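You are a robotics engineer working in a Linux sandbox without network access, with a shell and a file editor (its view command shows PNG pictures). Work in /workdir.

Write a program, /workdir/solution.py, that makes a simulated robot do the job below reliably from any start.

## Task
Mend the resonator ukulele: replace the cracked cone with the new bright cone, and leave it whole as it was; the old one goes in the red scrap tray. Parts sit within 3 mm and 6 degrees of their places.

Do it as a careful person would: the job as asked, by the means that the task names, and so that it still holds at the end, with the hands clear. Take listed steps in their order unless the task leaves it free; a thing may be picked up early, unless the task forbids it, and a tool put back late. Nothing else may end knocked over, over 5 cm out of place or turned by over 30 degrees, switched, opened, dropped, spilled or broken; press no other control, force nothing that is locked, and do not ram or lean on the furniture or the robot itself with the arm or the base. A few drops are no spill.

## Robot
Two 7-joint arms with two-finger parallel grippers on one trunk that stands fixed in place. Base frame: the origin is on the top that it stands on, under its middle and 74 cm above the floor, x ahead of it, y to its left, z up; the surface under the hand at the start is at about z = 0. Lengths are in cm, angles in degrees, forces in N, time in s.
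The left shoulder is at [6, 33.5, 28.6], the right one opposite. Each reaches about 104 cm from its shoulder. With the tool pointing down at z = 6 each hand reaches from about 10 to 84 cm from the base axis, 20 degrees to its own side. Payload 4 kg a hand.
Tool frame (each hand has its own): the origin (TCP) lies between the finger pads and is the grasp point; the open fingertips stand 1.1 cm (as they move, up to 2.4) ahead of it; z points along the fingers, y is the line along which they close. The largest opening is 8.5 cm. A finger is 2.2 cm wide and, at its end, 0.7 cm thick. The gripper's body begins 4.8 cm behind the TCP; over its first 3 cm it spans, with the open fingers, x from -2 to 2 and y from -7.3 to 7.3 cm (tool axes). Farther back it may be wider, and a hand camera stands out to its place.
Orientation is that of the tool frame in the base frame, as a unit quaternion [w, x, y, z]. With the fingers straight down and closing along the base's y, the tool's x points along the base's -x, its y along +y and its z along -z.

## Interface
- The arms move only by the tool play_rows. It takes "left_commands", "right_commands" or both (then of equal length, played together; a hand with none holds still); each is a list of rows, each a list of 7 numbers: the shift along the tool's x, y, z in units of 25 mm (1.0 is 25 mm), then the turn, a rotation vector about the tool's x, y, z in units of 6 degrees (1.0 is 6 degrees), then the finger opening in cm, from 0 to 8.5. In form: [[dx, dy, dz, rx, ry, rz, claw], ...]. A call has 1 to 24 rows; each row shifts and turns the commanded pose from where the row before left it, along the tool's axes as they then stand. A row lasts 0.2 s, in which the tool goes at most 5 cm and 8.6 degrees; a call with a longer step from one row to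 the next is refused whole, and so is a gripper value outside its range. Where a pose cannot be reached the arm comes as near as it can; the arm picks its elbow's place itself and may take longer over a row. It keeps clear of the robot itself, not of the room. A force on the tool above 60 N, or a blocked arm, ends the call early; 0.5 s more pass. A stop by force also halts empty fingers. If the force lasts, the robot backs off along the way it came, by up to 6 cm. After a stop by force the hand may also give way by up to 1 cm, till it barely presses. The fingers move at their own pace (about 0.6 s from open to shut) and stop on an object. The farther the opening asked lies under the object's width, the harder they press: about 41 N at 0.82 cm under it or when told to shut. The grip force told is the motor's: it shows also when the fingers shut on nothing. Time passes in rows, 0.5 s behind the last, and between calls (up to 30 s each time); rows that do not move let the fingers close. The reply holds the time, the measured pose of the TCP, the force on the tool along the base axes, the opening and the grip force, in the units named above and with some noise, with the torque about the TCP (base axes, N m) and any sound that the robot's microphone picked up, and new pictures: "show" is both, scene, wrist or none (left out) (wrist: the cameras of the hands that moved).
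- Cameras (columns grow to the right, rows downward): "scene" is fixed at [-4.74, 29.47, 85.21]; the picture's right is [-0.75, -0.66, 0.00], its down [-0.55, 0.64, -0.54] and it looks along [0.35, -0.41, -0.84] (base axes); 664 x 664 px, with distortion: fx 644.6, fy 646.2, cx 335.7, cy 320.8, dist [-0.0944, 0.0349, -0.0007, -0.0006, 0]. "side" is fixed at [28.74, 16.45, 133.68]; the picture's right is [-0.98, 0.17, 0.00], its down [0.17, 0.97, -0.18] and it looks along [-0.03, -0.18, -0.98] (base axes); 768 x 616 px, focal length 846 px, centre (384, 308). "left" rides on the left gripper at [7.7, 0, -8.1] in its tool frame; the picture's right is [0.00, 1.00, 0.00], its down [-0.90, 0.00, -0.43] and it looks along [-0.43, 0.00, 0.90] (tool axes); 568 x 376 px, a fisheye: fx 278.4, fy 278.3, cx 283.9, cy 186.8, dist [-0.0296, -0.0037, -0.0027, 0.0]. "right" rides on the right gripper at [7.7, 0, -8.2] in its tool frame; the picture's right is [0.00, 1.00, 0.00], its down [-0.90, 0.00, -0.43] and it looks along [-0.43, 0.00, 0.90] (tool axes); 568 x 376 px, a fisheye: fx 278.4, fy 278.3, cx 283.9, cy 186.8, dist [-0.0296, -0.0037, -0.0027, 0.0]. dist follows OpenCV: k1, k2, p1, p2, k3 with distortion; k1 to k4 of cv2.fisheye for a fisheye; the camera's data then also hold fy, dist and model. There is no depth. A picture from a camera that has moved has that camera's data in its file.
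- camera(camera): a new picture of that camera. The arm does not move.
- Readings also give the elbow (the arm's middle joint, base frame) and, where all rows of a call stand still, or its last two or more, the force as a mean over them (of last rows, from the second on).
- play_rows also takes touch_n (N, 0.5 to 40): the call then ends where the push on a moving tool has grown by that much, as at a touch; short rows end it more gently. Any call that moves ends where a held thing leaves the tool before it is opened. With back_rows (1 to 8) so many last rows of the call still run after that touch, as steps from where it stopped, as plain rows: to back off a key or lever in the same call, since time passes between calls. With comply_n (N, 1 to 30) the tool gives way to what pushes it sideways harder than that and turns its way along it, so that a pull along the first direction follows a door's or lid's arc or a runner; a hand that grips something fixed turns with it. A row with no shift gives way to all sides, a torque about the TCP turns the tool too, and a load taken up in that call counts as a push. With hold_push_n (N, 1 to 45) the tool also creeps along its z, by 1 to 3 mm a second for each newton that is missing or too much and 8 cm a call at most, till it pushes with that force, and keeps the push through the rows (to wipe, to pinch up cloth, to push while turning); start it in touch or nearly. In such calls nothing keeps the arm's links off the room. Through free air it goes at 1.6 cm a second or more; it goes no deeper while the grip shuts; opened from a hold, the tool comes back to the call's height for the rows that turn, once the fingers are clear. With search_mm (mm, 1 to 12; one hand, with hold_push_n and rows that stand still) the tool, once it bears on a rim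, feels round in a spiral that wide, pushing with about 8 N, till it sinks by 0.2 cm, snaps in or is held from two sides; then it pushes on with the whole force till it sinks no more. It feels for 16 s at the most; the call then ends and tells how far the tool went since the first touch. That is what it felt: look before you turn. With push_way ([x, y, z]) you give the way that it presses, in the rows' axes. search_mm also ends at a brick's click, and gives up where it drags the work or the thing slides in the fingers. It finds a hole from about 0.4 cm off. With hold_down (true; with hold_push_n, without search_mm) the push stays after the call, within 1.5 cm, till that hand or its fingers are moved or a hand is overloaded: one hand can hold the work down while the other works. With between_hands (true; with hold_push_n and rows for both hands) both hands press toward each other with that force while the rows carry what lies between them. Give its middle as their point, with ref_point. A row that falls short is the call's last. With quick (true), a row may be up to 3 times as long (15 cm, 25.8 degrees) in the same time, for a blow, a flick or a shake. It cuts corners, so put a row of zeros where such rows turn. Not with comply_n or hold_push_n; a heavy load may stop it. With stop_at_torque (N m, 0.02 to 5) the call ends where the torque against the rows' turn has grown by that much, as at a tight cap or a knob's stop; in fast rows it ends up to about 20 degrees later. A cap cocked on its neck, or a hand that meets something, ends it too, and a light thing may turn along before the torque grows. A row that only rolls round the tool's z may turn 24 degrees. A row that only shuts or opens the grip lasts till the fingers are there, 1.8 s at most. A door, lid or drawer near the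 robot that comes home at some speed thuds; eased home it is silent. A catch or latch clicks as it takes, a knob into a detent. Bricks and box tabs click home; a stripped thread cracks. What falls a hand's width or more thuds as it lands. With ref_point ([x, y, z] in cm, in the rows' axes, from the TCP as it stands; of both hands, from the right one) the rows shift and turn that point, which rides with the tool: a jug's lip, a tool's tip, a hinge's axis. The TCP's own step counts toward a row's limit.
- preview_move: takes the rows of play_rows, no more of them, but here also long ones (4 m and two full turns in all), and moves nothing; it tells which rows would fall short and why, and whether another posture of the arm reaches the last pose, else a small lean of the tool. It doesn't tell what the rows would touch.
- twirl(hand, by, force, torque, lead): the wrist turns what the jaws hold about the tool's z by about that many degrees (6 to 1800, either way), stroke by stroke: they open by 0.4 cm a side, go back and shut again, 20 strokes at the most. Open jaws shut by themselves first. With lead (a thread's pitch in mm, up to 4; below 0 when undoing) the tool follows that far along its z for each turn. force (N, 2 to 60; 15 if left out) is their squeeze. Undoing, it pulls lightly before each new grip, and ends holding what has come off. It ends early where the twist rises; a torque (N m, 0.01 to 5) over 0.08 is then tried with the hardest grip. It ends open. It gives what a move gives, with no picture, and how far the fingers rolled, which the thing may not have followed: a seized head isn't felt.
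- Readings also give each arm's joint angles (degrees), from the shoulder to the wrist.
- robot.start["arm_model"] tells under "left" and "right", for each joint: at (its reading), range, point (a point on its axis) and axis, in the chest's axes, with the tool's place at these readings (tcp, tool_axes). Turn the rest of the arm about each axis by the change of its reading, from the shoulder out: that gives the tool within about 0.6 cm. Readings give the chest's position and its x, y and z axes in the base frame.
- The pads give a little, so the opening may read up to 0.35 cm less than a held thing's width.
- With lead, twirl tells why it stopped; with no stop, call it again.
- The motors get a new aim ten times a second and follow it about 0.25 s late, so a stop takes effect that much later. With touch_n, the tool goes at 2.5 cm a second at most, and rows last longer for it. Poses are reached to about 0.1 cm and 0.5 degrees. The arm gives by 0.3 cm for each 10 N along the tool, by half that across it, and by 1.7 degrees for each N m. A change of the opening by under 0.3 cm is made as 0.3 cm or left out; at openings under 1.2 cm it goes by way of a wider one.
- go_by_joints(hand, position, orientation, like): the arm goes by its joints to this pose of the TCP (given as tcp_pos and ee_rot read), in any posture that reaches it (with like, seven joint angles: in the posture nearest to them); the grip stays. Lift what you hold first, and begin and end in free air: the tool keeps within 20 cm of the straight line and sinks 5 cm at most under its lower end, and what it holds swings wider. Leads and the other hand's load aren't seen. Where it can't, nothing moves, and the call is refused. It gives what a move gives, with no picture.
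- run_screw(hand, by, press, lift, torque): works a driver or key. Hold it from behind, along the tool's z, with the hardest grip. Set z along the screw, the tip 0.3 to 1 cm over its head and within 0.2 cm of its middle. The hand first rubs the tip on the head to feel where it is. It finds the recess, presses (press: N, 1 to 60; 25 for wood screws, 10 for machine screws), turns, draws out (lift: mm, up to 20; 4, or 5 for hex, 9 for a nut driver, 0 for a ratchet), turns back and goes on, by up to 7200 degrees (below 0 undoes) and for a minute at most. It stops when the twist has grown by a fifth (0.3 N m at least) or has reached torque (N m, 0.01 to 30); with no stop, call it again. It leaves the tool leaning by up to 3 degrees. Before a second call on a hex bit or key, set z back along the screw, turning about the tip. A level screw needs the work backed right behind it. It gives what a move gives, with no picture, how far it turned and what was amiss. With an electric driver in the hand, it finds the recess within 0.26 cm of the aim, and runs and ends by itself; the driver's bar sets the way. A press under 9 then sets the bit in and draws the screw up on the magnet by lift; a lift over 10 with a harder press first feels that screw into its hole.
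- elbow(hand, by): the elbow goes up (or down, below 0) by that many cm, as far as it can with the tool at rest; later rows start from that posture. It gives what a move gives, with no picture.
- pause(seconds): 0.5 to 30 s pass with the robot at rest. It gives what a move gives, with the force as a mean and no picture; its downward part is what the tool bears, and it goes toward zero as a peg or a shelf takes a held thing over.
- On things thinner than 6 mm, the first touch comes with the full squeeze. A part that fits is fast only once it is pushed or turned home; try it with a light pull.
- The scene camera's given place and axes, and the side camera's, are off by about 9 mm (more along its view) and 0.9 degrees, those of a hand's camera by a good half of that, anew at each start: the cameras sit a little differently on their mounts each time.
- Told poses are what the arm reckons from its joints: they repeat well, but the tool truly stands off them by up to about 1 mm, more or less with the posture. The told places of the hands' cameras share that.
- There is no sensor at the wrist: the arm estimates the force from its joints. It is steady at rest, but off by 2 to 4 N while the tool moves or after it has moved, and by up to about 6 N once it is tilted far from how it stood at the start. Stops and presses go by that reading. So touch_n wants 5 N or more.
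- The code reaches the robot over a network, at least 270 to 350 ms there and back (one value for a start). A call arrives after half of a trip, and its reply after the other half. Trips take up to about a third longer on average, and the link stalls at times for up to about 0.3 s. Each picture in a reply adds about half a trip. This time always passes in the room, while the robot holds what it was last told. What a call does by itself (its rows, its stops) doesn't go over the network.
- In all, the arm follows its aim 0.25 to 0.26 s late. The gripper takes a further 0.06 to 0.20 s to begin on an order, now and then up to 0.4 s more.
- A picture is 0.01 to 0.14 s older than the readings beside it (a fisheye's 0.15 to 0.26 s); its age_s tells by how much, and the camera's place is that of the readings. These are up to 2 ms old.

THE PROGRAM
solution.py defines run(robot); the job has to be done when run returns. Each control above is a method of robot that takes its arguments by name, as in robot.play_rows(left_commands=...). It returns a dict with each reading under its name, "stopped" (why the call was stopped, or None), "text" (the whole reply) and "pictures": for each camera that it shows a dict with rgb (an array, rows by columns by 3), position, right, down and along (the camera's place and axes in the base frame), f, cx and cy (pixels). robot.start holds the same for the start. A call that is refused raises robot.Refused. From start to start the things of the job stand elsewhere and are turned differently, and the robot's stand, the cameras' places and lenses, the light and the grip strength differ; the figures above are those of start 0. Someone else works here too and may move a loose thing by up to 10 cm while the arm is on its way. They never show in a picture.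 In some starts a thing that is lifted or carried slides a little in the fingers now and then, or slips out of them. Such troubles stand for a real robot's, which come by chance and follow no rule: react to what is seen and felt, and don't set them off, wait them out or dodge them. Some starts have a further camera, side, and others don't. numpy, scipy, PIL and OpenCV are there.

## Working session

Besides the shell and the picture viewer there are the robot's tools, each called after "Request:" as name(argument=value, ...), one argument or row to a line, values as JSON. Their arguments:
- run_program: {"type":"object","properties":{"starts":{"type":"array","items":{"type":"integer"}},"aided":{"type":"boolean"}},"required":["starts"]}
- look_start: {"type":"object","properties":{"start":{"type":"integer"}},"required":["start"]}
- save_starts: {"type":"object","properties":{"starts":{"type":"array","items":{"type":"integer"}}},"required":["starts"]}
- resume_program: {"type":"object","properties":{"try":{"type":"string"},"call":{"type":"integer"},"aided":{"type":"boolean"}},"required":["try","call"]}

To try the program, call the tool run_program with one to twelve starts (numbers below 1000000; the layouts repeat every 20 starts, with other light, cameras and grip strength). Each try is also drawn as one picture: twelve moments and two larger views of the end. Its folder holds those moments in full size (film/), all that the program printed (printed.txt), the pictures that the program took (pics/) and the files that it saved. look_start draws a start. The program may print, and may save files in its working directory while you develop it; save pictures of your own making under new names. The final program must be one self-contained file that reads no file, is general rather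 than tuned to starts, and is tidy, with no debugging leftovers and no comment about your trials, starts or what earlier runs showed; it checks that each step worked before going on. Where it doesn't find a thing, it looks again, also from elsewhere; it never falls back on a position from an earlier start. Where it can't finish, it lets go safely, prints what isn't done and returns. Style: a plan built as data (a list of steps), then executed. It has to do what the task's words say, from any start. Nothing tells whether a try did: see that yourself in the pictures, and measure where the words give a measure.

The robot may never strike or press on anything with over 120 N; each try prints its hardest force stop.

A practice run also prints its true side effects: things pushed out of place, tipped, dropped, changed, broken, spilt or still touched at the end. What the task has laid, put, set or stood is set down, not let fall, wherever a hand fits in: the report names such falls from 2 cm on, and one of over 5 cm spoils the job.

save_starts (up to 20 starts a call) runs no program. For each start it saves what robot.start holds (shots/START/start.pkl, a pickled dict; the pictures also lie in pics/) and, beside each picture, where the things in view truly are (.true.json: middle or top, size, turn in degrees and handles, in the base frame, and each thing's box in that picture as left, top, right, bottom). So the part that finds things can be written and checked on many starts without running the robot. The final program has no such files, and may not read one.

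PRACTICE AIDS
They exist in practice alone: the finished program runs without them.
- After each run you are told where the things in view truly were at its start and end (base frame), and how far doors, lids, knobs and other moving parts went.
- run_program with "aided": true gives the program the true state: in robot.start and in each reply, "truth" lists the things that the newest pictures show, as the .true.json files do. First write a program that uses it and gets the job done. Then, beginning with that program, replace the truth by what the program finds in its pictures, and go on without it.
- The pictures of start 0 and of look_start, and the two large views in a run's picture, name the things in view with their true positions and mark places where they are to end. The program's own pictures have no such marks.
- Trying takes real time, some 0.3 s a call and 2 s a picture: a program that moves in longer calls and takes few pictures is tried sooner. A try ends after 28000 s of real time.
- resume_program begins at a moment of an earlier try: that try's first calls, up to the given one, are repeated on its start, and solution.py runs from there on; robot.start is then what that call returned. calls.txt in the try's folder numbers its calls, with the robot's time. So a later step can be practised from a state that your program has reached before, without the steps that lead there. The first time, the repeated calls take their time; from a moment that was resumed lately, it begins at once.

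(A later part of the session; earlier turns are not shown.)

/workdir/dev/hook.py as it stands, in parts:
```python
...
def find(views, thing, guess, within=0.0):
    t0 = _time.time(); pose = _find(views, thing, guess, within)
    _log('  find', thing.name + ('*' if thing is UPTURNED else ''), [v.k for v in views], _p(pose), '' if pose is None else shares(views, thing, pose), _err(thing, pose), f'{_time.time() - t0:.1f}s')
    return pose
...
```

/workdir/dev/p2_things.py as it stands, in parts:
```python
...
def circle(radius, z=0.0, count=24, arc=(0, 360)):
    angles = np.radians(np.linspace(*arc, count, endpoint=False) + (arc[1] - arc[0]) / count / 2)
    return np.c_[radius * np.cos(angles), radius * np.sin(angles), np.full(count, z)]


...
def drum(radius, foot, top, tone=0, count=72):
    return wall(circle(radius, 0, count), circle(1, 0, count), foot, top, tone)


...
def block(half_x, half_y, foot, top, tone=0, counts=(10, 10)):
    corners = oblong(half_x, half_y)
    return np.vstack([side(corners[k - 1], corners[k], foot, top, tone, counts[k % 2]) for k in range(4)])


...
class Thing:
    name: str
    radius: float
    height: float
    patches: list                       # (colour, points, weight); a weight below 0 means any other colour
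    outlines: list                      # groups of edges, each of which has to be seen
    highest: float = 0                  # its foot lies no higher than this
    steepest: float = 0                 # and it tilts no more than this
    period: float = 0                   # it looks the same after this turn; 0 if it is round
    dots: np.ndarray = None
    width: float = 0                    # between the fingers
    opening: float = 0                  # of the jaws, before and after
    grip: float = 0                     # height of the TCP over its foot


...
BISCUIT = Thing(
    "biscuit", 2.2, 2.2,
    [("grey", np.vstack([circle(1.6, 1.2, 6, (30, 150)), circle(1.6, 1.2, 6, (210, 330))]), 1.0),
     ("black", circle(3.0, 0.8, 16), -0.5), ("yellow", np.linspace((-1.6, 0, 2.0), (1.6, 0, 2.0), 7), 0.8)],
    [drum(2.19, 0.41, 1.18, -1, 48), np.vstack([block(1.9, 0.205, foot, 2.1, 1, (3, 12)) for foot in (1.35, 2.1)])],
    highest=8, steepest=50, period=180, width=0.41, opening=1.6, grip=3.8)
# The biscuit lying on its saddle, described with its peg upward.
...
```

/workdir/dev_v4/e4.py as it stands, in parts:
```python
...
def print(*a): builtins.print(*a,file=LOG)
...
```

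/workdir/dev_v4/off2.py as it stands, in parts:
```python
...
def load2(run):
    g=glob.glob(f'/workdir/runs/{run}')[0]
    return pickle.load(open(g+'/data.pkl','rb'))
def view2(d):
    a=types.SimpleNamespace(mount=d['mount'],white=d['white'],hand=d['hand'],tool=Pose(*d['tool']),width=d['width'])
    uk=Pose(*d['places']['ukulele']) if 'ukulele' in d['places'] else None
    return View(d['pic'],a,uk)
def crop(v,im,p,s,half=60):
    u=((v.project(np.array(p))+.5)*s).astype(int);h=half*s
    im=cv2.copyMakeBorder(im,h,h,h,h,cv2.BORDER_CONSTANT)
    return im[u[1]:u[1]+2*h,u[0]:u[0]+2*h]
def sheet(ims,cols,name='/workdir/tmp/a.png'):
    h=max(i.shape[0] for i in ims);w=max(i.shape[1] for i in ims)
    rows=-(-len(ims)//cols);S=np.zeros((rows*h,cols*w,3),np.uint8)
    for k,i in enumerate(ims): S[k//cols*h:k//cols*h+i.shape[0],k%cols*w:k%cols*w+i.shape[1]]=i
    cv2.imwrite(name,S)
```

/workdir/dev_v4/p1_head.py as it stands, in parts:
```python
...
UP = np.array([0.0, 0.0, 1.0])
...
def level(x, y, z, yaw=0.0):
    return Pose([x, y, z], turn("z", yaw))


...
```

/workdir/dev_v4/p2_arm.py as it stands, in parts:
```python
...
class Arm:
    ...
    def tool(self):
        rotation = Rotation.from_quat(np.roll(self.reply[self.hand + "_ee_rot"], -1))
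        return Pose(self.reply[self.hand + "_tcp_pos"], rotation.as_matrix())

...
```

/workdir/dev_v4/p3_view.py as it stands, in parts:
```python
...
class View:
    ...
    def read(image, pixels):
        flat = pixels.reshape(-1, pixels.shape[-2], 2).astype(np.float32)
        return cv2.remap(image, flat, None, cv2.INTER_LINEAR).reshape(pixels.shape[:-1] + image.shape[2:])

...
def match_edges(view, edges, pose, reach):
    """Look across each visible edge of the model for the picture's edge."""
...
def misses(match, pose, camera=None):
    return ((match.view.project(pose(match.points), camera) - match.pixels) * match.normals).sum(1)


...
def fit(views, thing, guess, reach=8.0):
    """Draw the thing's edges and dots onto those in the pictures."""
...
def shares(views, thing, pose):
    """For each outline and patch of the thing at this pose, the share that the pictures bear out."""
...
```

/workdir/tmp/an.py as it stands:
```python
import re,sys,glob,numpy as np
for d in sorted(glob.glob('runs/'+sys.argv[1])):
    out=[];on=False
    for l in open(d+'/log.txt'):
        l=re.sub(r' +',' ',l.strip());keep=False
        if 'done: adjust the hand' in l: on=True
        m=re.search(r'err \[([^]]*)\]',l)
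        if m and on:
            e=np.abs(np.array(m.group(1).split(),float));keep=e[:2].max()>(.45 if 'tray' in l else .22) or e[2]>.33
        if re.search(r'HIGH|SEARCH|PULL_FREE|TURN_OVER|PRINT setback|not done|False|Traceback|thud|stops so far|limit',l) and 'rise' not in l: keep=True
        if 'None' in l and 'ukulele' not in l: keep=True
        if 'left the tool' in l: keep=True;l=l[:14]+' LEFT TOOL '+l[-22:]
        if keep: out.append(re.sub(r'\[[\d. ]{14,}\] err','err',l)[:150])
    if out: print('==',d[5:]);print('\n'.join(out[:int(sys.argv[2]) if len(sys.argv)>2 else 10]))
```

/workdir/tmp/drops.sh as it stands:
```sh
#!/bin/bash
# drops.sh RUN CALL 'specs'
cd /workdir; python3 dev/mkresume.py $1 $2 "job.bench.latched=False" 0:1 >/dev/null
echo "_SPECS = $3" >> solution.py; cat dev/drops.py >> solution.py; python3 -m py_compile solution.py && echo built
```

```bash
cd /workdir && python3 tmp/an.py '037_*' 14; echo; for d in runs/037_*; do echo -n "${d:9} "; grep 'find biscuit' $d/log.txt | grep -E ' 6\.[3-7][0-9]*\] tilt' | sed -E 's/.*yaw -?[0-9.]+ (\[[^]]*\]).*/\1/' | awk '{gsub(/[\[\]]/,""); printf "%s ", $1}'; echo; done
```

```text
== 037_start303
[165 300.3] te LEFT TOOL '] [39.72 -4.53 11.47]
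[165 300.3] PRINT setback (set the biscuit on the cone): the biscuit slipped out of the fingers
== 037_start304
[101 188.3] grip 29 [-0.03 0.04 4.47] tilt 0.3 w 3.81 err [ 0.24 0.04 -0.02] true tilt 0 yaw 0
[107 199.4] grip 31 [0.01 0.09 4.44] tilt 0.2 w 3.81 err [ 0.24 0.07 -0.02] true tilt 0 yaw -15
[109 203.2] release [ 31.53 -28.2 0.46] tilt 0.1 yaw -14.6 err [0.23 0.1 0.01] true tilt 0 yaw -15
[140 256.7] release [39.93 -4.39 3.44] tilt 0.1 yaw -0.4 err [ 0.23 0.12 -0.01] true tilt 0 yaw 0
== 037_start309
[ 83 172.1] te LEFT TOOL e'] [34.92 -2.6 11.68]
[ 83 172.1] PRINT setback (lift off the biscuit): the biscuit slipped out of the fingers
[103 212.7] te LEFT TOOL '] [30.16 -1.24 12.7 ]
[103 212.7] PRINT setback (lift off the biscuit): the biscuit slipped out of the fingers
[245 470.6] te LEFT TOOL e'] [49.84 36.95 9.54]
[245 470.6] PRINT setback (put the cover plate back): the cover plate slipped out of the fingers
== 037_start310
[132 249.0] find bright cone [38] None 0.7s
[205 371.3] te LEFT TOOL ne'] [44.48 34.6 9.89]
[205 371.3] PRINT setback (put the cover plate back): the cover plate slipped out of the fingers

start300 0.68 0.67 0.78 
start301 0.64 0.71 0.58 0.67 
start302 0.66 0.69 0.61 0.68 
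start303 0.79 0.75 0.66 0.72 0.74 0.78 0.82 0.79 0.74 0.76 0.65 0.72 
start304 0.62 0.72 0.71 0.72 
start305 0.72 0.73 0.68 0.71 
start306 0.68 0.63 
start307 0.64 0.73 0.67 0.73 
start308 0.75 0.79 0.72 0.79 
start309 0.79 0.74 0.72 0.76 
start310 0.74 0.73 0.65 0.71 
start311 0.66 0.74 0.68 0.72 
```

```bash
cd /workdir && grep -n -A60 'SET_ASIDE biscuit' runs/037_start309/log.txt | head -75 | cut -c1-200; cat dev/off2.py
```

```text
35:[ 69  144.6] SET_ASIDE biscuit
36-[ 69  144.6] TAKE biscuit
37-[ 69  144.6]   choose left cost 0.1 yaw -0 lean 0 -> [34.97  3.95  6.5 ] tilt 0.0 yaw -0.1 0.0s
38-[ 76  159.7]   find biscuit [20, 21] [34.77 -9.53  6.04] tilt 0.0 yaw -0.4 [0.77 0.96 1.   1.   1.  ] err [-0.03 -0.03 -0.06] true tilt 0 yaw 0 0.2s
39-[ 78  163.4]   find biscuit [22] [34.75 -9.53  6.06] tilt 0.0 yaw -0.1 [0.87 0.98 0.93 0.95 1.  ] err [-0.05 -0.03 -0.04] true tilt 0 yaw 0 0.1s
40-[ 78  163.4]   find biscuit [20, 21, 22] [34.77 -9.53  6.04] tilt 0.0 yaw -0.3 [0.79 0.98 0.98 0.99 1.  ] err [-0.03 -0.03 -0.06] true tilt 0 yaw 0 0.1s
41-[ 82  169.8]   grip 22 [-0.04  0.06  3.86] tilt 0.3 w 0.4 err [ 0.04  0.06 -0.06] true tilt 1 yaw 0
42-[ 82  169.8] PUT
43-[ 83  172.1]    text play_rows ['stopped in row 8 (left hand): the held thing left the tool; the commanded pose is now the measured one'] [34.92 -2.6  11.68]
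44-[ 83  172.1]   !! put the biscuit slipped out of the fingers
45-[ 83  172.1]   !! set_aside the biscuit slipped out of the fingers
46-[ 83  172.1] PRINT setback (lift off the biscuit): the biscuit slipped out of the fingers
47-[ 83  172.1] FREE_HAND
48-[ 84  173.5] PRINT done: recover from the setback
49:[ 84  173.5] SET_ASIDE biscuit
50-[ 84  173.5] TAKE biscuit
51-[ 84  173.5]   choose left cost 0.3 yaw -3 lean 0 -> [34.97  3.95  6.5 ] tilt 0.0 yaw -3.2 0.0s
52-[ 90  182.0]   find biscuit [23, 24] [35.25 -4.34  4.42] tilt 21.7 yaw -3.8 [0.6  0.91 0.99 0.85 1.  ] err [ 0.01 -0.04  0.04] true tilt 21 yaw -3 0.9s
53-[ 90  182.0]   choose left cost 7.3 yaw 177 lean 0 -> [34.97  3.95  6.5 ] tilt 0.0 yaw -168.8 0.0s
54-[ 96  199.4]   find biscuit [25, 26] [35.25 -4.44  4.39] tilt 23.0 yaw -2.8 [0.73 0.83 0.92 0.92 0.72] err [ 0.01 -0.11  0.  ] true tilt 21 yaw -3 0.2s
55-[ 98  203.0]   find biscuit [27] [35.21 -4.45  4.3 ] tilt 21.5 yaw -3.7 [0.6  0.98 0.93 0.88 1.  ] err [-0.01 -0.16 -0.08] true tilt 21 yaw -3 0.1s
56-[ 98  203.0]   find biscuit [25, 26, 27] [35.19 -4.48  4.3 ] tilt 22.5 yaw -3.4 [0.69 0.89 0.93 0.91 0.8 ] err [-0.03 -0.16 -0.08] true tilt 21 yaw -3 0.1s
57-[102  209.3]   grip 27 [-0.   -0.08  4.45] tilt 0.1 w 0.4 err [-0.05 -0.02 -0.07] true tilt 19 yaw -3
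58-[102  209.3] PUT
59-[103  212.7]    text play_rows ['stopped in row 13 (left hand): the held thing left the tool; the commanded pose is now the measured one'] [30.16 -1.24 12.7 ]
60-[103  212.7]   !! put the biscuit slipped out of the fingers
61-[103  212.7]   !! set_aside the biscuit slipped out of the fingers
62-[103  212.7] PRINT setback (lift off the biscuit): the biscuit slipped out of the fingers
63-[103  212.7] FREE_HAND
64-[104  214.1] PRINT done: recover from the setback
65:[104  214.1] SET_ASIDE biscuit
66-[104  214.1] TAKE biscuit
67-[104  214.1]   choose left cost 3.0 yaw 133 lean 0 -> [34.97  3.95  6.5 ] tilt 0.0 yaw -136.6 0.0s
68-[110  222.8]   find biscuit [28, 29] [30.06 -3.04  6.  ] tilt 0.0 yaw -41.4 [0.67 0.85 0.94 1.   0.91] err [-0.04 -0.04 -0.  ] true tilt 0 yaw -42 0.7s
69-[112  227.1]   find biscuit [30] [30.12 -3.14  6.08] tilt 5.2 yaw -41.6 [0.55 0.82 0.93 0.95 0.91] err [ 0.09 -0.21  0.07] true tilt 0 yaw -42 0.5s
70-[112  227.1]   find biscuit [28, 29, 30] [30.04 -3.04  5.96] tilt 0.0 yaw -42.0 [0.62 0.89 0.93 0.96 0.94] err [-0.06 -0.04 -0.04] true tilt 0 yaw -42 0.1s
71-[116  233.9]   grip 30 [0.02 0.05 3.82] tilt 0.3 w 0.4 err [-0.06 -0.09 -0.  ] true tilt 0 yaw -42
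72-[116  233.9] PUT
73-[117  238.0]   grip 30 [0.02 0.05 3.82] tilt 0.3 w 0.4 err [-0.09 -0.01  0.02] true tilt 0 yaw -136
74-[119  241.4]   lower [34.97  3.95  6.5 ] -0.02 
75-[119  241.4]   release [35.01  3.94  6.48] tilt 0.2 yaw -136.8 err [ 0.01 -0.06 -0.02] true tilt 0 yaw -137
76-[123  245.7]   find biscuit [31] [35.07  3.88  6.49] tilt 0.0 yaw -136.6 [0.79 0.94 1.   0.67 1.  ] err [-0.03 -0.02 -0.01] true tilt 0 yaw -137 0.2s
77-[123  245.7] PRINT done: lift off the biscuit
78-[123  245.7] SCRAP cracked cone
79-[123  245.7]   choose left cost 1.5 yaw -15 lean 0 -> [ 26.43 -33.09   0.4 ] tilt 0.0 yaw -0.1 0.1s
80-[128  255.9]   find red tray [32, 33] [ 26.37 -33.04  -0.  ] tilt 0.0 yaw -0.1 [0.9  0.96 0.95] err [ 0.07 -0.04 -0.  ] true tilt 0 yaw 0 0.1s
81-[128  255.9] TAKE cracked cone
82-[128  255.9]   choose left cost 1.4 yaw -15 lean 0 -> [ 26.37 -33.04   0.4 ] tilt 0.0 yaw -0.1 0.1s
83-[134  267.2]   find cracked cone [34, 35] [34.8  -9.67  3.37] tilt 0.0 yaw -0.1 [0.85 0.94 1.   0.91 1.  ] err [ 0.1  -0.07 -0.08] true tilt 0 yaw 0 0.1s
84-[136  270.9]   find cracked cone [36] [34.76 -9.68  3.34] tilt 0.0 yaw -0.1 [0.85 0.93 0.98 0.88 0.99] err [ 0.06 -0.08 -0.11] true tilt 0 yaw 0 0.1s
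85-[136  270.9]   find cracked cone [34, 35, 36] [34.78 -9.67  3.35] tilt 0.0 yaw -0.1 [0.83 0.93 0.99 0.9  1.  ] err [ 0.08 -0.07 -0.1 ] true tilt 0 yaw 0 0.1s
86-[141  277.2]   grip 37 [0.08 0.01 4.58] tilt 0.3 w 3.64 err [-0.03 -0.04 -0.09] true tilt 0 yaw 0
87-[141  277.2] PUT
88-[143  283.4]   grip 38 [0.01 0.01 4.54] tilt 0.3 w 3.64 err [-0.07 -0.06 -0.06] true tilt 1 yaw 0
89-[146  287.0]   grip 39 [0.05 0.   4.61] tilt 0.4 w 3.64 err [-0.05 -0.02 -0.1 ] true tilt 1 yaw 0
90-[148  291.2]   lower [ 26.37 -33.04   0.4 ] -0.10 
91-[148  291.2]   release [ 26.4  -33.08   0.3 ] tilt 0.0 yaw -0.2 err [-0.    0.02 -0.15] true tilt 0 yaw 0
92-[155  301.2]   find red tray [40, 41] [ 26.36 -33.06  -0.  ] tilt 0.0 yaw -0.1 [0.9  0.98 0.97] err [ 0.06 -0.06 -0.  ] true tilt 0 yaw 0 0.1s
93-[155  301.2]   find cracked cone [40, 41] [ 26.49 -33.08   0.31] tilt 0.0 yaw -0.2 [0.99 0.94 1.   1.   1.  ] err [-0.01 -0.08 -0.14] true tilt 0 yaw 0 0.1s
94-[155  301.2] PRINT done: lay the cracked cone in the red tray
95-[155  301.2] SEAT bright cone
96-[155  301.2]   choose left cost 3.4 yaw -0 lean 0 -> [34.94 -9.55  3.4 ] tilt 0.0 yaw -0.1 0.1s
97-[159  309.4]   find ukulele [42, 43] [34.78 -9.55  0.  ] tilt 0.0 yaw -0.2 [0.99 0.93 0.69 0.99 0.89] err [ 0.05 -0.05  0.  ] true tilt 0 yaw 0 0.2s
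98-[159  309.4] TAKE bright cone
99-[159  309.4]   choose left cost 3.4 yaw -0 lean 0 -> [34.78 -9.55  3.4 ] tilt 0.0 yaw -0.2 0.1s
100-[164  318.8]   find bright cone [44, 45] [22.34 11.48 -0.07] tilt 0.0 yaw -0.1 [0.97 0.82 0.9  0.99 1.  ] err [ 0.04 -0.02 -0.12] true tilt 0 yaw 0 0.1s
101-[166  322.4]   find bright cone [46] [22.35 11.48 -0.04] tilt 0.0 yaw -0.1 [0.94 0.93 0.89 0.97 1.  ] err [ 0.05 -0.02 -0.09] true tilt 0 yaw 0 0.1s
102-[166  322.4]   find bright cone [44, 45, 46] [22.34 11.48 -0.06] tilt 0.0 yaw -0.1 [0.96 0.82 0.9  0.99 1.  ] err [ 0.04 -0.02 -0.11] true tilt 0 yaw 0 0.1s
103-[171  328.9]   grip 47 [0.09 0.   4.53] tilt 0.6 w 3.8 err [-0.03 -0.   -0.06] true tilt 0 yaw 0
104-[171  328.9] PUT
105-[174  336.6]   grip 48 [0.01 0.05 4.55] tilt 0.6 w 3.76 err [-0.01 -0.02 -0.07] true tilt 0 yaw 5
106-[177  339.7]   grip 49 [0.04 0.   4.51] tilt 0.6 w 3.76 err [-0.04  0.03 -0.03] true tilt 0 yaw 5
107-[179  346.5]   lower [34.78 -9.55  3.4 ] -0.02 
108-[179  346.5]   release [34.76 -9.58  3.38] tilt 0.3 yaw -0.1 err [-0.04 -0.08 -0.07] true tilt 0 yaw 5
109-[186  355.7]   find bright cone [50, 51] [34.8  -9.57  3.35] tilt 0.0 yaw -0.1 [0.92 0.87 0.93 0.92 1.  ] err [ 0.   -0.07 -0.1 ] true tilt 0 yaw 5 0.1s
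exec(open('/workdir/dev/off.py').read())
def load2(run):
    g=glob.glob(f'/workdir/runs/{run}')[0]
    return pickle.load(open(g+'/data.pkl','rb'))
def view2(d):
    a=types.SimpleNamespace(mount=d['mount'],white=d['white'],hand=d['hand'],tool=Pose(*d['tool']),width=d['width'])
    uk=Pose(*d['places']['ukulele']) if 'ukulele' in d['places'] else None
    return View(d['pic'],a,uk)
def crop(v,im,p,s,half=60):
    u=((v.project(np.array(p))+.5)*s).astype(int);h=half*s
    im=cv2.copyMakeBorder(im,h,h,h,h,cv2.BORDER_CONSTANT)
    return im[u[1]:u[1]+2*h,u[0]:u[0]+2*h]
def sheet(ims,cols,name='/workdir/tmp/a.png'):
    h=max(i.shape[0] for i in ims);w=max(i.shape[1] for i in ims)
    rows=-(-len(ims)//cols);S=np.zeros((rows*h,cols*w,3),np.uint8)
    for k,i in enumerate(ims): S[k//cols*h:k//cols*h+i.shape[0],k%cols*w:k%cols*w+i.shape[1]]=i
    cv2.imwrite(name,S)
```

```bash
cd /workdir && grep 'find biscuit' runs/037_start301/log.txt runs/037_start302/log.txt runs/037_start306/log.txt | cut -c1-220
```

```text
runs/037_start301/log.txt:[ 69  136.1]   find biscuit [20, 21] [39.67 -9.49  6.14] tilt 0.0 yaw -0.3 [0.73 0.91 1.   1.   1.  ] err [-0.03  0.01  0.04] true tilt 0 yaw 0 0.2s
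runs/037_start301/log.txt:[ 71  139.8]   find biscuit [22] [39.74 -9.52  6.07] tilt 0.0 yaw -0.2 [0.69 0.98 0.93 0.95 1.  ] err [ 0.04 -0.02 -0.03] true tilt 0 yaw 0 0.1s
runs/037_start301/log.txt:[ 71  139.8]   find biscuit [20, 21, 22] [39.7  -9.5   6.09] tilt 0.0 yaw 0.2 [0.78 0.94 0.98 0.99 1.  ] err [ 0.   -0.   -0.01] true tilt 0 yaw 0 0.1s
runs/037_start301/log.txt:[ 82  157.6]   find biscuit [23] [39.64  4.07  6.57] tilt 0.0 yaw 0.3 [0.64 0.98 1.   0.75 1.  ] err [-0.06 -0.03  0.07] true tilt 0 yaw 0 0.1s
runs/037_start301/log.txt:[154  280.7]   find biscuit [46, 47] [39.72  4.05  6.46] tilt 0.0 yaw 0.2 [0.71 0.89 1.   0.78 1.  ] err [ 0.02 -0.05 -0.04] true tilt 0 yaw 0 0.2s
runs/037_start301/log.txt:[156  284.6]   find biscuit [48] [39.73  4.05  6.52] tilt 0.0 yaw 0.2 [0.58 0.98 0.93 0.65 1.  ] err [ 0.03 -0.05  0.02] true tilt 0 yaw 0 0.1s
runs/037_start301/log.txt:[156  284.6]   find biscuit [46, 47, 48] [39.7   4.04  6.54] tilt 0.0 yaw 0.2 [0.67 0.93 0.98 0.74 1.  ] err [-0.   -0.06  0.04] true tilt 0 yaw 0 0.1s
runs/037_start301/log.txt:[170  308.2]   find biscuit [49, 50] [39.71 -9.44  6.09] tilt 0.0 yaw -0.3 [0.95 0.93 1.   0.76 1.  ] err [ 0.01 -0.04 -0.01] true tilt 0 yaw 0 0.2s
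runs/037_start301/log.txt:[174  314.1]   find biscuit [51, 52] [39.78 -9.46  5.94] tilt 0.0 yaw -0.2 [0.97 0.96 1.   0.71 1.  ] err [ 0.08 -0.06 -0.16] true tilt 0 yaw 0 0.2s
runs/037_start302/log.txt:[ 77  163.5]   find biscuit [20, 21] [34.74 -9.49  6.03] tilt 0.0 yaw -0.2 [0.69 0.87 1.   1.   1.  ] err [-0.06  0.01 -0.07] true tilt 0 yaw 0 0.2s
runs/037_start302/log.txt:[ 79  167.3]   find biscuit [22] [34.69 -9.5   6.1 ] tilt 0.0 yaw 0.1 [0.8  0.98 0.93 0.97 1.  ] err [-0.11  0.    0.  ] true tilt 0 yaw 0 0.1s
runs/037_start302/log.txt:[ 79  167.3]   find biscuit [20, 21, 22] [34.74 -9.49  6.04] tilt 0.0 yaw -0.2 [0.71 0.9  0.98 0.99 1.  ] err [-0.06  0.01 -0.06] true tilt 0 yaw 0 0.1s
runs/037_start302/log.txt:[ 90  185.9]   find biscuit [23] [34.8   3.96  6.54] tilt 0.0 yaw -0.2 [0.66 0.98 1.   0.71 1.  ] err [-0.1  -0.04  0.04] true tilt 0 yaw 0 0.1s
runs/037_start302/log.txt:[163  315.3]   find biscuit [46, 47] [34.81  3.97  6.61] tilt 0.0 yaw -0.0 [0.69 0.88 1.   0.7  1.  ] err [-0.09 -0.03  0.11] true tilt 0 yaw 0 0.2s
runs/037_start302/log.txt:[165  319.2]   find biscuit [48] [34.78  4.    6.56] tilt 0.0 yaw -0.2 [0.61 0.98 0.93 0.64 1.  ] err [-0.12  0.    0.06] true tilt 0 yaw 0 0.1s
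runs/037_start302/log.txt:[165  319.2]   find biscuit [46, 47, 48] [34.8   3.99  6.56] tilt 0.0 yaw -0.1 [0.68 0.93 0.98 0.7  1.  ] err [-0.1  -0.01  0.06] true tilt 0 yaw 0 0.1s
runs/037_start302/log.txt:[179  342.8]   find biscuit [49, 50] [34.8  -9.51  6.04] tilt 0.0 yaw -0.3 [0.96 0.91 1.   0.74 1.  ] err [-0.   -0.01 -0.06] true tilt 0 yaw 0 0.2s
runs/037_start302/log.txt:[183  349.0]   find biscuit [51, 52] [34.81 -9.53  5.99] tilt 0.0 yaw -0.2 [0.97 0.9  1.   0.68 1.  ] err [ 0.01 -0.03 -0.11] true tilt 0 yaw 0 0.2s
runs/037_start306/log.txt:[ 69  140.7]   find biscuit [19, 20] [29.83 -4.39  6.05] tilt 0.0 yaw -0.4 [0.78 0.91 1.   1.   1.  ] err [ 0.03  0.11 -0.05] true tilt 0 yaw 0 0.2s
runs/037_start306/log.txt:[ 71  144.4]   find biscuit [21] [29.78 -4.39  6.11] tilt 0.0 yaw 0.1 [0.88 0.98 0.93 0.95 1.  ] err [-0.02  0.11  0.01] true tilt 0 yaw 0 0.1s
runs/037_start306/log.txt:[ 71  144.4]   find biscuit [19, 20, 21] [29.82 -4.39  6.05] tilt 0.0 yaw -0.2 [0.8  0.94 0.98 0.99 1.  ] err [ 0.02  0.11 -0.05] true tilt 0 yaw 0 0.1s
runs/037_start306/log.txt:[ 82  161.9]   find biscuit [22] [29.81  9.13  6.43] tilt 0.0 yaw 0.3 [0.68 0.93 1.   0.8  1.  ] err [ 0.01  0.13 -0.07] true tilt 0 yaw 0 0.1s
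runs/037_start306/log.txt:[162  306.5]   find biscuit [45, 46] [29.82  9.02  6.6 ] tilt 0.0 yaw 0.2 [0.67 0.88 1.   0.81 1.  ] err [0.02 0.02 0.1 ] true tilt 0 yaw 0 0.2s
runs/037_start306/log.txt:[164  310.2]   find biscuit [47] [29.81  9.05  6.6 ] tilt 0.0 yaw 0.4 [0.56 0.98 0.93 0.73 1.  ] err [0.01 0.05 0.1 ] true tilt 0 yaw 0 0.1s
runs/037_start306/log.txt:[164  310.2]   find biscuit [45, 46, 47] [29.83  9.02  6.57] tilt 0.0 yaw 0.2 [0.63 0.92 0.98 0.78 1.  ] err [0.03 0.02 0.07] true tilt 0 yaw 0 0.1s
runs/037_start306/log.txt:[178  333.6]   find biscuit [48, 49] [30.04 -4.5   5.96] tilt 0.0 yaw 0.3 [0.96 0.85 1.   0.91 1.  ] err [ 0.14  0.   -0.14] true tilt 0 yaw 0 0.2s
runs/037_start306/log.txt:[189  357.0]   find biscuit [50, 51] [30.07 -4.41  5.86] tilt 0.0 yaw -0.0 [0.97 0.87 1.   0.81 1.  ] err [ 0.17  0.09 -0.24] true tilt 0 yaw 0 0.2s
```

```bash
cd /workdir && cat dev/off.py && cat > tmp/b1.py <<'E'
exec(open('/workdir/dev/off2.py').read())
ims=[]
for run,ks in (('037_start301',(46,48)),('037_start306',(45,47)),('037_start302',(48,))):
    D=load2(run)
    for k in ks:
        v=view2(D[k]);t=D[k]['truth']['bridge biscuit'];p=level(*t['centre'][:2],6.5,t['yaw']+90)
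        pose=fit([v],BISCUIT,p)
        s=4;im=cv2.resize(D[k]['pic']['rgb'][...,::-1],None,fx=s,fy=s,interpolation=cv2.INTER_CUBIC)
        im=np.clip(255*(im/255.)**0.7,0,255).astype(np.uint8)
        m=match_edges(v,BISCUIT.outlines[0],pose,3.5);r=misses(m,pose)
        for q,e in zip(m.pixels,r): cv2.circle(im,tuple(((q+.5)*s).astype(int)),2,(0,255,0) if abs(e)<1 else (0,0,255),-1)
        ims.append(crop(v,im,pose.p+UP,s,62));print(run,k,m.sought,len(r),(abs(r)<1).sum())
sheet(ims,3)
E
python3 tmp/b1.py
```

```text
import sys,pickle,glob,types,time
sys.path.insert(0,'/workdir/dev')
from mont import mont
from functools import cached_property
from scipy.optimize import least_squares
PARTS=['p1_head.py','p2_things.py','p3_view.py']
for f in PARTS: exec(open('/workdir/dev/'+f).read())
np.set_printoptions(precision=2,suppress=True,linewidth=170)
def load(run):
    D=pickle.load(open(run+'/data.pkl','rb'))
    arms={h:types.SimpleNamespace(mount=np.zeros(6),white=None,hand=h) for h in HANDS}
    for d in D: d['arm']=arms[d['hand']]
    return D,arms
def view(d,uk=None):
    a=d['arm'];a.tool=Pose(*d['tool']);a.width=d['width']
    return View(d['pic'],a,uk)
HALF={'cover plate':1.95,'bridge biscuit':1.1,'cracked cone':1.55,'bright cone':1.55,'red scrap tray':1.0}
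def true(d,name):
    t=d['truth'][name];c=np.array(t['centre'])
    if name=='resonator ukulele':
        R=turn('z',t['yaw']+90);return Pose([*(c-R@[0,19,0])[:2],0],R)
    z=c[2]-HALF[name]
    for k in (0,.4,3.4,5.4,6.1):
        if abs(z-k)<.06:z=k
    return level(c[0],c[1],z,t['yaw']+90)
RUNS=sorted(glob.glob('/workdir/runs/008_start*'))
def circ(r,z,n=40,a0=0,a1=360):
    a=np.radians(np.linspace(a0,a1,n,endpoint=False));return np.c_[r*np.cos(a),r*np.sin(a),np.full(n,z)]
def calibrated(run):
    mounts=pickle.load(open('/workdir/tmp/mounts.pkl','rb'));D,arms=load(run)
    for h in HANDS:
        arms[h].mount=mounts[run,h];cs=[]
        for d in [d for d in D if d['tag']=='cal' and d['hand']==h]:
            v=view(d);cs.append(v.read(v.raw,v.project(true(d,'cover plate')(circ(7.7,.85)))))
        cs=np.vstack(cs);m=np.median(cs[cs.max(1)<235],0);arms[h].white=m/m.max()*255
    return D
def plan(v,P,xr,yr,z,res,grid=1,gam=1):
    X,Y=np.meshgrid(np.arange(*xr,res),np.arange(*yr,res),indexing='ij')
    im=v.read(v.raw,v.project(P(np.stack([X,Y,np.full_like(X,z)],-1))))[...,::-1]
    im=np.clip(255*(im/255)**gam,0,255).astype(np.uint8).copy()
    for x in np.arange(np.ceil(xr[0]/grid)*grid,xr[1],grid):
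        for y in np.arange(np.ceil(yr[0]/grid)*grid,yr[1],grid):
            cv2.circle(im,(int(round((y-yr[0])/res)),int(round((x-xr[0])/res))),2 if (x%5==0 and y%5==0) else 0,(0,255,255),-1)
    return im

TH={'cover plate':COVER,'bridge biscuit':BISCUIT,'cracked cone':CRACKED,'bright cone':BRIGHT,'red scrap tray':TRAY,'resonator ukulele':UKULELE}
def draw(v,thing,pose,im=None,s=1):
    if im is None: im=cv2.resize(np.clip(v.raw,0,255).astype(np.uint8)[...,::-1],None,fx=s,fy=s,interpolation=cv2.INTER_CUBIC)
    E=np.vstack(thing.outlines);m=match_edges(v,E,pose,3.0)
    pts=pose(E[:,:3]);sight=v.camera.p-pts;uv=v.project(pts)
    seen=((sight*(E[:,3:6]@pose.R.T)).sum(1)*(sight*(E[:,6:9]@pose.R.T)).sum(1)<0)&v.shows(pts,uv)
    for p in uv[seen]: cv2.circle(im,tuple(np.round((p+.5)*s-.5).astype(int).tolist()),1,(0,0,255),-1)
    for p in m.pixels: cv2.circle(im,tuple(np.round((p+.5)*s-.5).astype(int).tolist()),1,(0,255,0),-1)
    return im
037_start301 46 48 45 37
037_start301 48 34 24 20
037_start306 45 48 42 37
037_start306 47 32 21 18
037_start302 48 34 27 21
```

View /workdir/tmp/a.png

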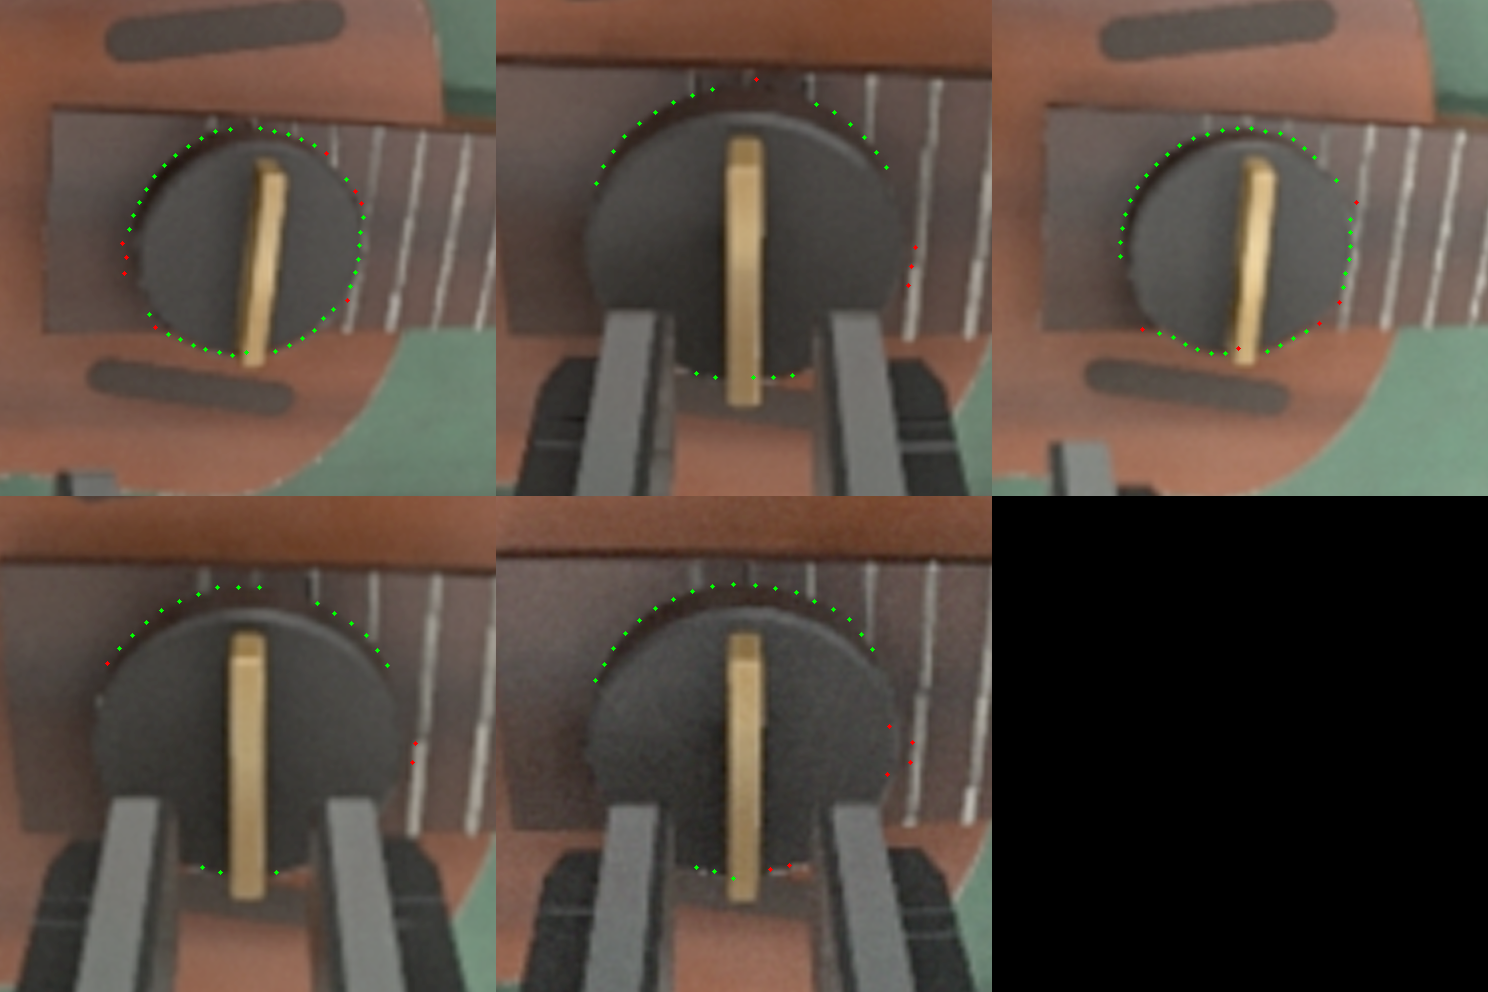

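```bash
cd /workdir && cp -r dev dev_v5 && python3 - <<'E'
p='dev/p2_things.py';s=open(p).read()
old="    [drum(2.19, 0.41, 1.18, -1, 48), np.vstack([block(1.9, 0.205, foot, 2.1, 1, (3, 12)) for foot in (1.35, 2.1)])],\n"
new="    [np.vstack([block(1.9, 0.205, foot, 2.1, 1, (3, 12)) for foot in (1.35, 2.1)]), drum(2.19, 0.41, 1.18, -1, 48)],\n"
assert old in s
s=s.replace(old,new).replace("# groups of edges, each of which has to be seen","# groups of edges that have to be seen, the clearest first")
open(p,'w').write(s)
E
cat > tmp/b2.py <<'E'
import sys
exec(open('/workdir/dev/off2.py').read())
OLD=replace(BISCUIT,outlines=BISCUIT.outlines[::-1])
from collections import Counter
res=Counter()
for run in sys.argv[1:]:
    D=load2(run)
    for k in range(13,len(D)-1,2):
        a,b=D[k],D[k+1]
        if a['hand']!=b['hand'] or a['holding'] or b['holding'] or 'ukulele' not in a['places']: continue
        vs=[view2(a),view2(b)];t=b['truth'].get('bridge biscuit')
        if t is None: continue
        guess=level(*(vs[-1].tool.p[:2]+(3,3)),0)
        out=[]
        for th in (OLD,BISCUIT):
            p=find(vs,th,guess,30.)
            e=None if p is None else np.linalg.norm(p([0,0,1.1])-t['centre'])
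            out.append('none' if e is None else 'ok' if e<.5 else 'FALSE')
            if out[-1]=='FALSE': print(run,k,th is BISCUIT,p.p,round(p.tilt),t['centre'],shares(vs,th,p))
        res[tuple(out)]+=1
print(res)
E
(python3 tmp/b2.py 037_start300 037_start302 037_start304 037_start309 > tmp/o1 & python3 tmp/b2.py 037_start301 037_start303 037_start306 037_start310 > tmp/o2; wait); cat tmp/o1 tmp/o2
```

```text
037_start302 25 False [34.38  3.78  7.23] 15 [34.9, 4.0, 7.6] [0.74 0.93 0.81 0.8  0.86]
037_start302 25 True [34.38  3.78  7.23] 15 [34.9, 4.0, 7.6] [0.93 0.74 0.81 0.8  0.86]
Counter({('ok', 'ok'): 46, ('none', 'none'): 29, ('FALSE', 'FALSE'): 1})
037_start303 25 False [38.65  6.92  8.2 ] 12 [39.9, 8.9, 7.6] [0.6  0.88 0.75 0.79 0.88]
037_start303 25 True [38.65  6.92  8.2 ] 12 [39.9, 8.9, 7.6] [0.88 0.6  0.75 0.79 0.88]
Counter({('ok', 'ok'): 41, ('none', 'none'): 32, ('FALSE', 'FALSE'): 1})
```

```bash
cd /workdir && cat dev/drops.py dev/mkresume.py && tmp/drops.sh 030_start200 65 '[(4.0,7.6,0.8,205),(5.5,7.6,0.8,250),(3.0,7.6,0.8,90),(6.5,7.6,0.8,90),(4.5,7.6,0.8,0),(5.5,7.6,0.8,160)]'
```

```text
# ---- drop experiments (development only)
def _truth():
    t = _T['bridge biscuit']; return np.array(t['centre']), t['tilt']
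def _drops(job):
    W = job.places[UKULELE]; job.bench.latched = False
    for r, h, step, ang in _SPECS:
        for attempt in range(5):
            try:
                job.recover()
                job.take(BISCUIT, lambda: [(0.0, W.at_height(6.1)), (0.0, W.at_height(6.1).spun(180))]); break
            except Trouble as e: _log('REC setback', e)
        else:
            _log('RESULT   unrecovered'); return
        arm = job.arm; d = turn('z', ang) @ (1, 0, 0)
        def at(rr): return level(*(W.p + rr * d)[:2], h, W.yaw) * arm.hold.inverse()
        r0 = max(0.0, r - 2.8 * step); rr = r + 1.2 * step
        arm.move(*job.bench.way(arm, at(r0)), at(r0))
        n = int(round((rr - r0) / step)); s = (rr - r0) / max(n, 1)
        v = arm.aim.R.T @ d * s / 2.5
        arm.holding = None
        arm.play([[*v, 0, 0, 0, 0.0]] * max(n - 1, 0) + [[*v, 0, 0, 0, 1.3]] * 3); arm.opening = 1.3; arm.aim = arm.tool
        job.bench.fell(BISCUIT, level(*(W.p + r * d)[:2], h, W.yaw))
        arm.move(arm.aim.at_height(20.0)); arm.jaws(8.5); arm.look()
        c, tilt = _truth(); off = turn('z', -ang) @ (c - W.p)
        _log('RESULT', r, h, step, ang, '->', off.round(1), 'r', round(float(flat_length(off)), 1), 'tilt', tilt)
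        if c[2] < -5: return
    try: job.recover(); job.take(BISCUIT, lambda: [(0.0, W.at_height(6.1)), (0.0, W.at_height(6.1).spun(180))]); _log('RESULT   last recovered')
    except Trouble as e: _log('RESULT   last:', e)
PLAN[:] = [Step('drops', _drops, ())]
MOST_SETBACKS = 1
"""mkresume.py RUN CALL 'python lines run on job' FIRST_STEP -> builds solution.py that resumes there"""
import sys,pickle,os,subprocess,numpy as np,base64,zlib
run,call,setup,first=sys.argv[1],int(sys.argv[2]),sys.argv[3],sys.argv[4]
d='/workdir/runs/'+run;D=pickle.load(open(d+'/data.pkl','rb'))
if os.path.exists(d+'/state.pkl'): S=pickle.load(open(d+'/state.pkl','rb'))
else:
    s=pickle.load(open(f'/workdir/shots/{run.split("start")[1]}/start.pkl','rb'));S=dict(start={k:v for k,v in s.items() if k!='pictures'},rooms=None)
if 'arm_model' not in S['start']: raise SystemExit('no model')
last=min(D,key=lambda x:abs(x['n']-call))
S['places']=last['places'];S['cams']={x['hand']:(x['mount'],x['white']) for x in D if x['hand']!=last['hand']}
S['cams'][last['hand']]=(last['mount'],last['white']);S['hand']=last['hand']
S['cams']=S.get('allcams',S['cams'])
if not all(m.any() for m,w in S['cams'].values()): print('UNCALIBRATED CAMERA',file=sys.stderr)
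blob=base64.b64encode(zlib.compress(pickle.dumps(S))).decode()
open('/workdir/dev/_resume.py','w').write(f'''
import base64 as _b64, zlib as _z, types as _ty
_ST = _pickle.loads(_z.decompress(_b64.b64decode("{blob}")))
def _init3(job, robot):
    _init2(job, _ty.SimpleNamespace(start=_ST['start']))
    r = robot.pause(seconds=0.5)
    for a in job.arms:
        a.robot, a.reply = robot, r; a.aim = a.tool; a.opening = round(min(a.width, 8.5), 1); a.mount, a.white = _ST['cams'][a.hand]
        if a.hand == _ST['hand']: job.arm = a
    for t in (COVER, BISCUIT, UPTURNED, CRACKED, BRIGHT, TRAY, UKULELE):
        if t.name in _ST['places']: job.places[t] = Pose(*_ST['places'][t.name])
    if _ST['rooms'] is not None: job.bench.rooms = _ST['rooms']
    robot.start.update({{k: v for k, v in _ST['start'].items() if k == 'arm_model'}})
    arm = job.arm; P = job.places
'''+''.join('    '+l+'\n' for l in setup.split('\n'))+f'''Job.__init__ = _init3
PLAN[:] = PLAN[{first}]
''')
subprocess.run(['/workdir/build.sh','hook.py','_resume.py'])
built
```

Request:
resume_program(
  try="030_start200",
  call=65,
  aided=true,
)

```text
start 200: the program ran to its end; ended at 1138 s after 522 calls; force stops 1, the hardest at 60 N; side effects: none; picture: runs/038_start200/film.png
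truly, at the start (base frame, cm): bright cone middle [27.3, 16.5, 1.6], turned -90.0 degrees; bridge biscuit middle [39.8, -4.5, 7.2], turned -90.0 degrees; cover plate middle [39.8, -4.5, 7.4], turned -90.0 degrees; cracked cone middle [39.8, -4.5, 5.0], turned -90.0 degrees; red scrap tray top [31.3, -28.0, 0.4], turned 90.0 degrees; red scrap tray middle [31.3, -28.0, 1.0], turned -90.0 degrees; resonator ukulele middle [39.8, 14.5, 3.5], turned -90.0 degrees; ukulele leaflet middle [62.6, 2.9, 13.3], turned -91.0 degrees
truly, at the end (base frame, cm): bright cone middle [27.3, 16.5, 1.6], turned -90.0 degrees; bridge biscuit middle [44.2, -0.7, 5.3], turned 57.0 degrees; cover plate middle [58.1, 40.0, 2.0], turned -60.0 degrees; cracked cone middle [39.4, -4.1, 5.0], turned -108.0 degrees; red scrap tray top [31.3, -28.0, 0.4], turned 90.0 degrees; resonator ukulele middle [39.5, 15.0, 3.5], turned -90.0 degrees; ukulele leaflet middle [62.6, 2.9, 13.3], turned -91.0 degrees; red scrap tray middle [31.3, -28.0, 1.0], turned -90.0 degrees
```

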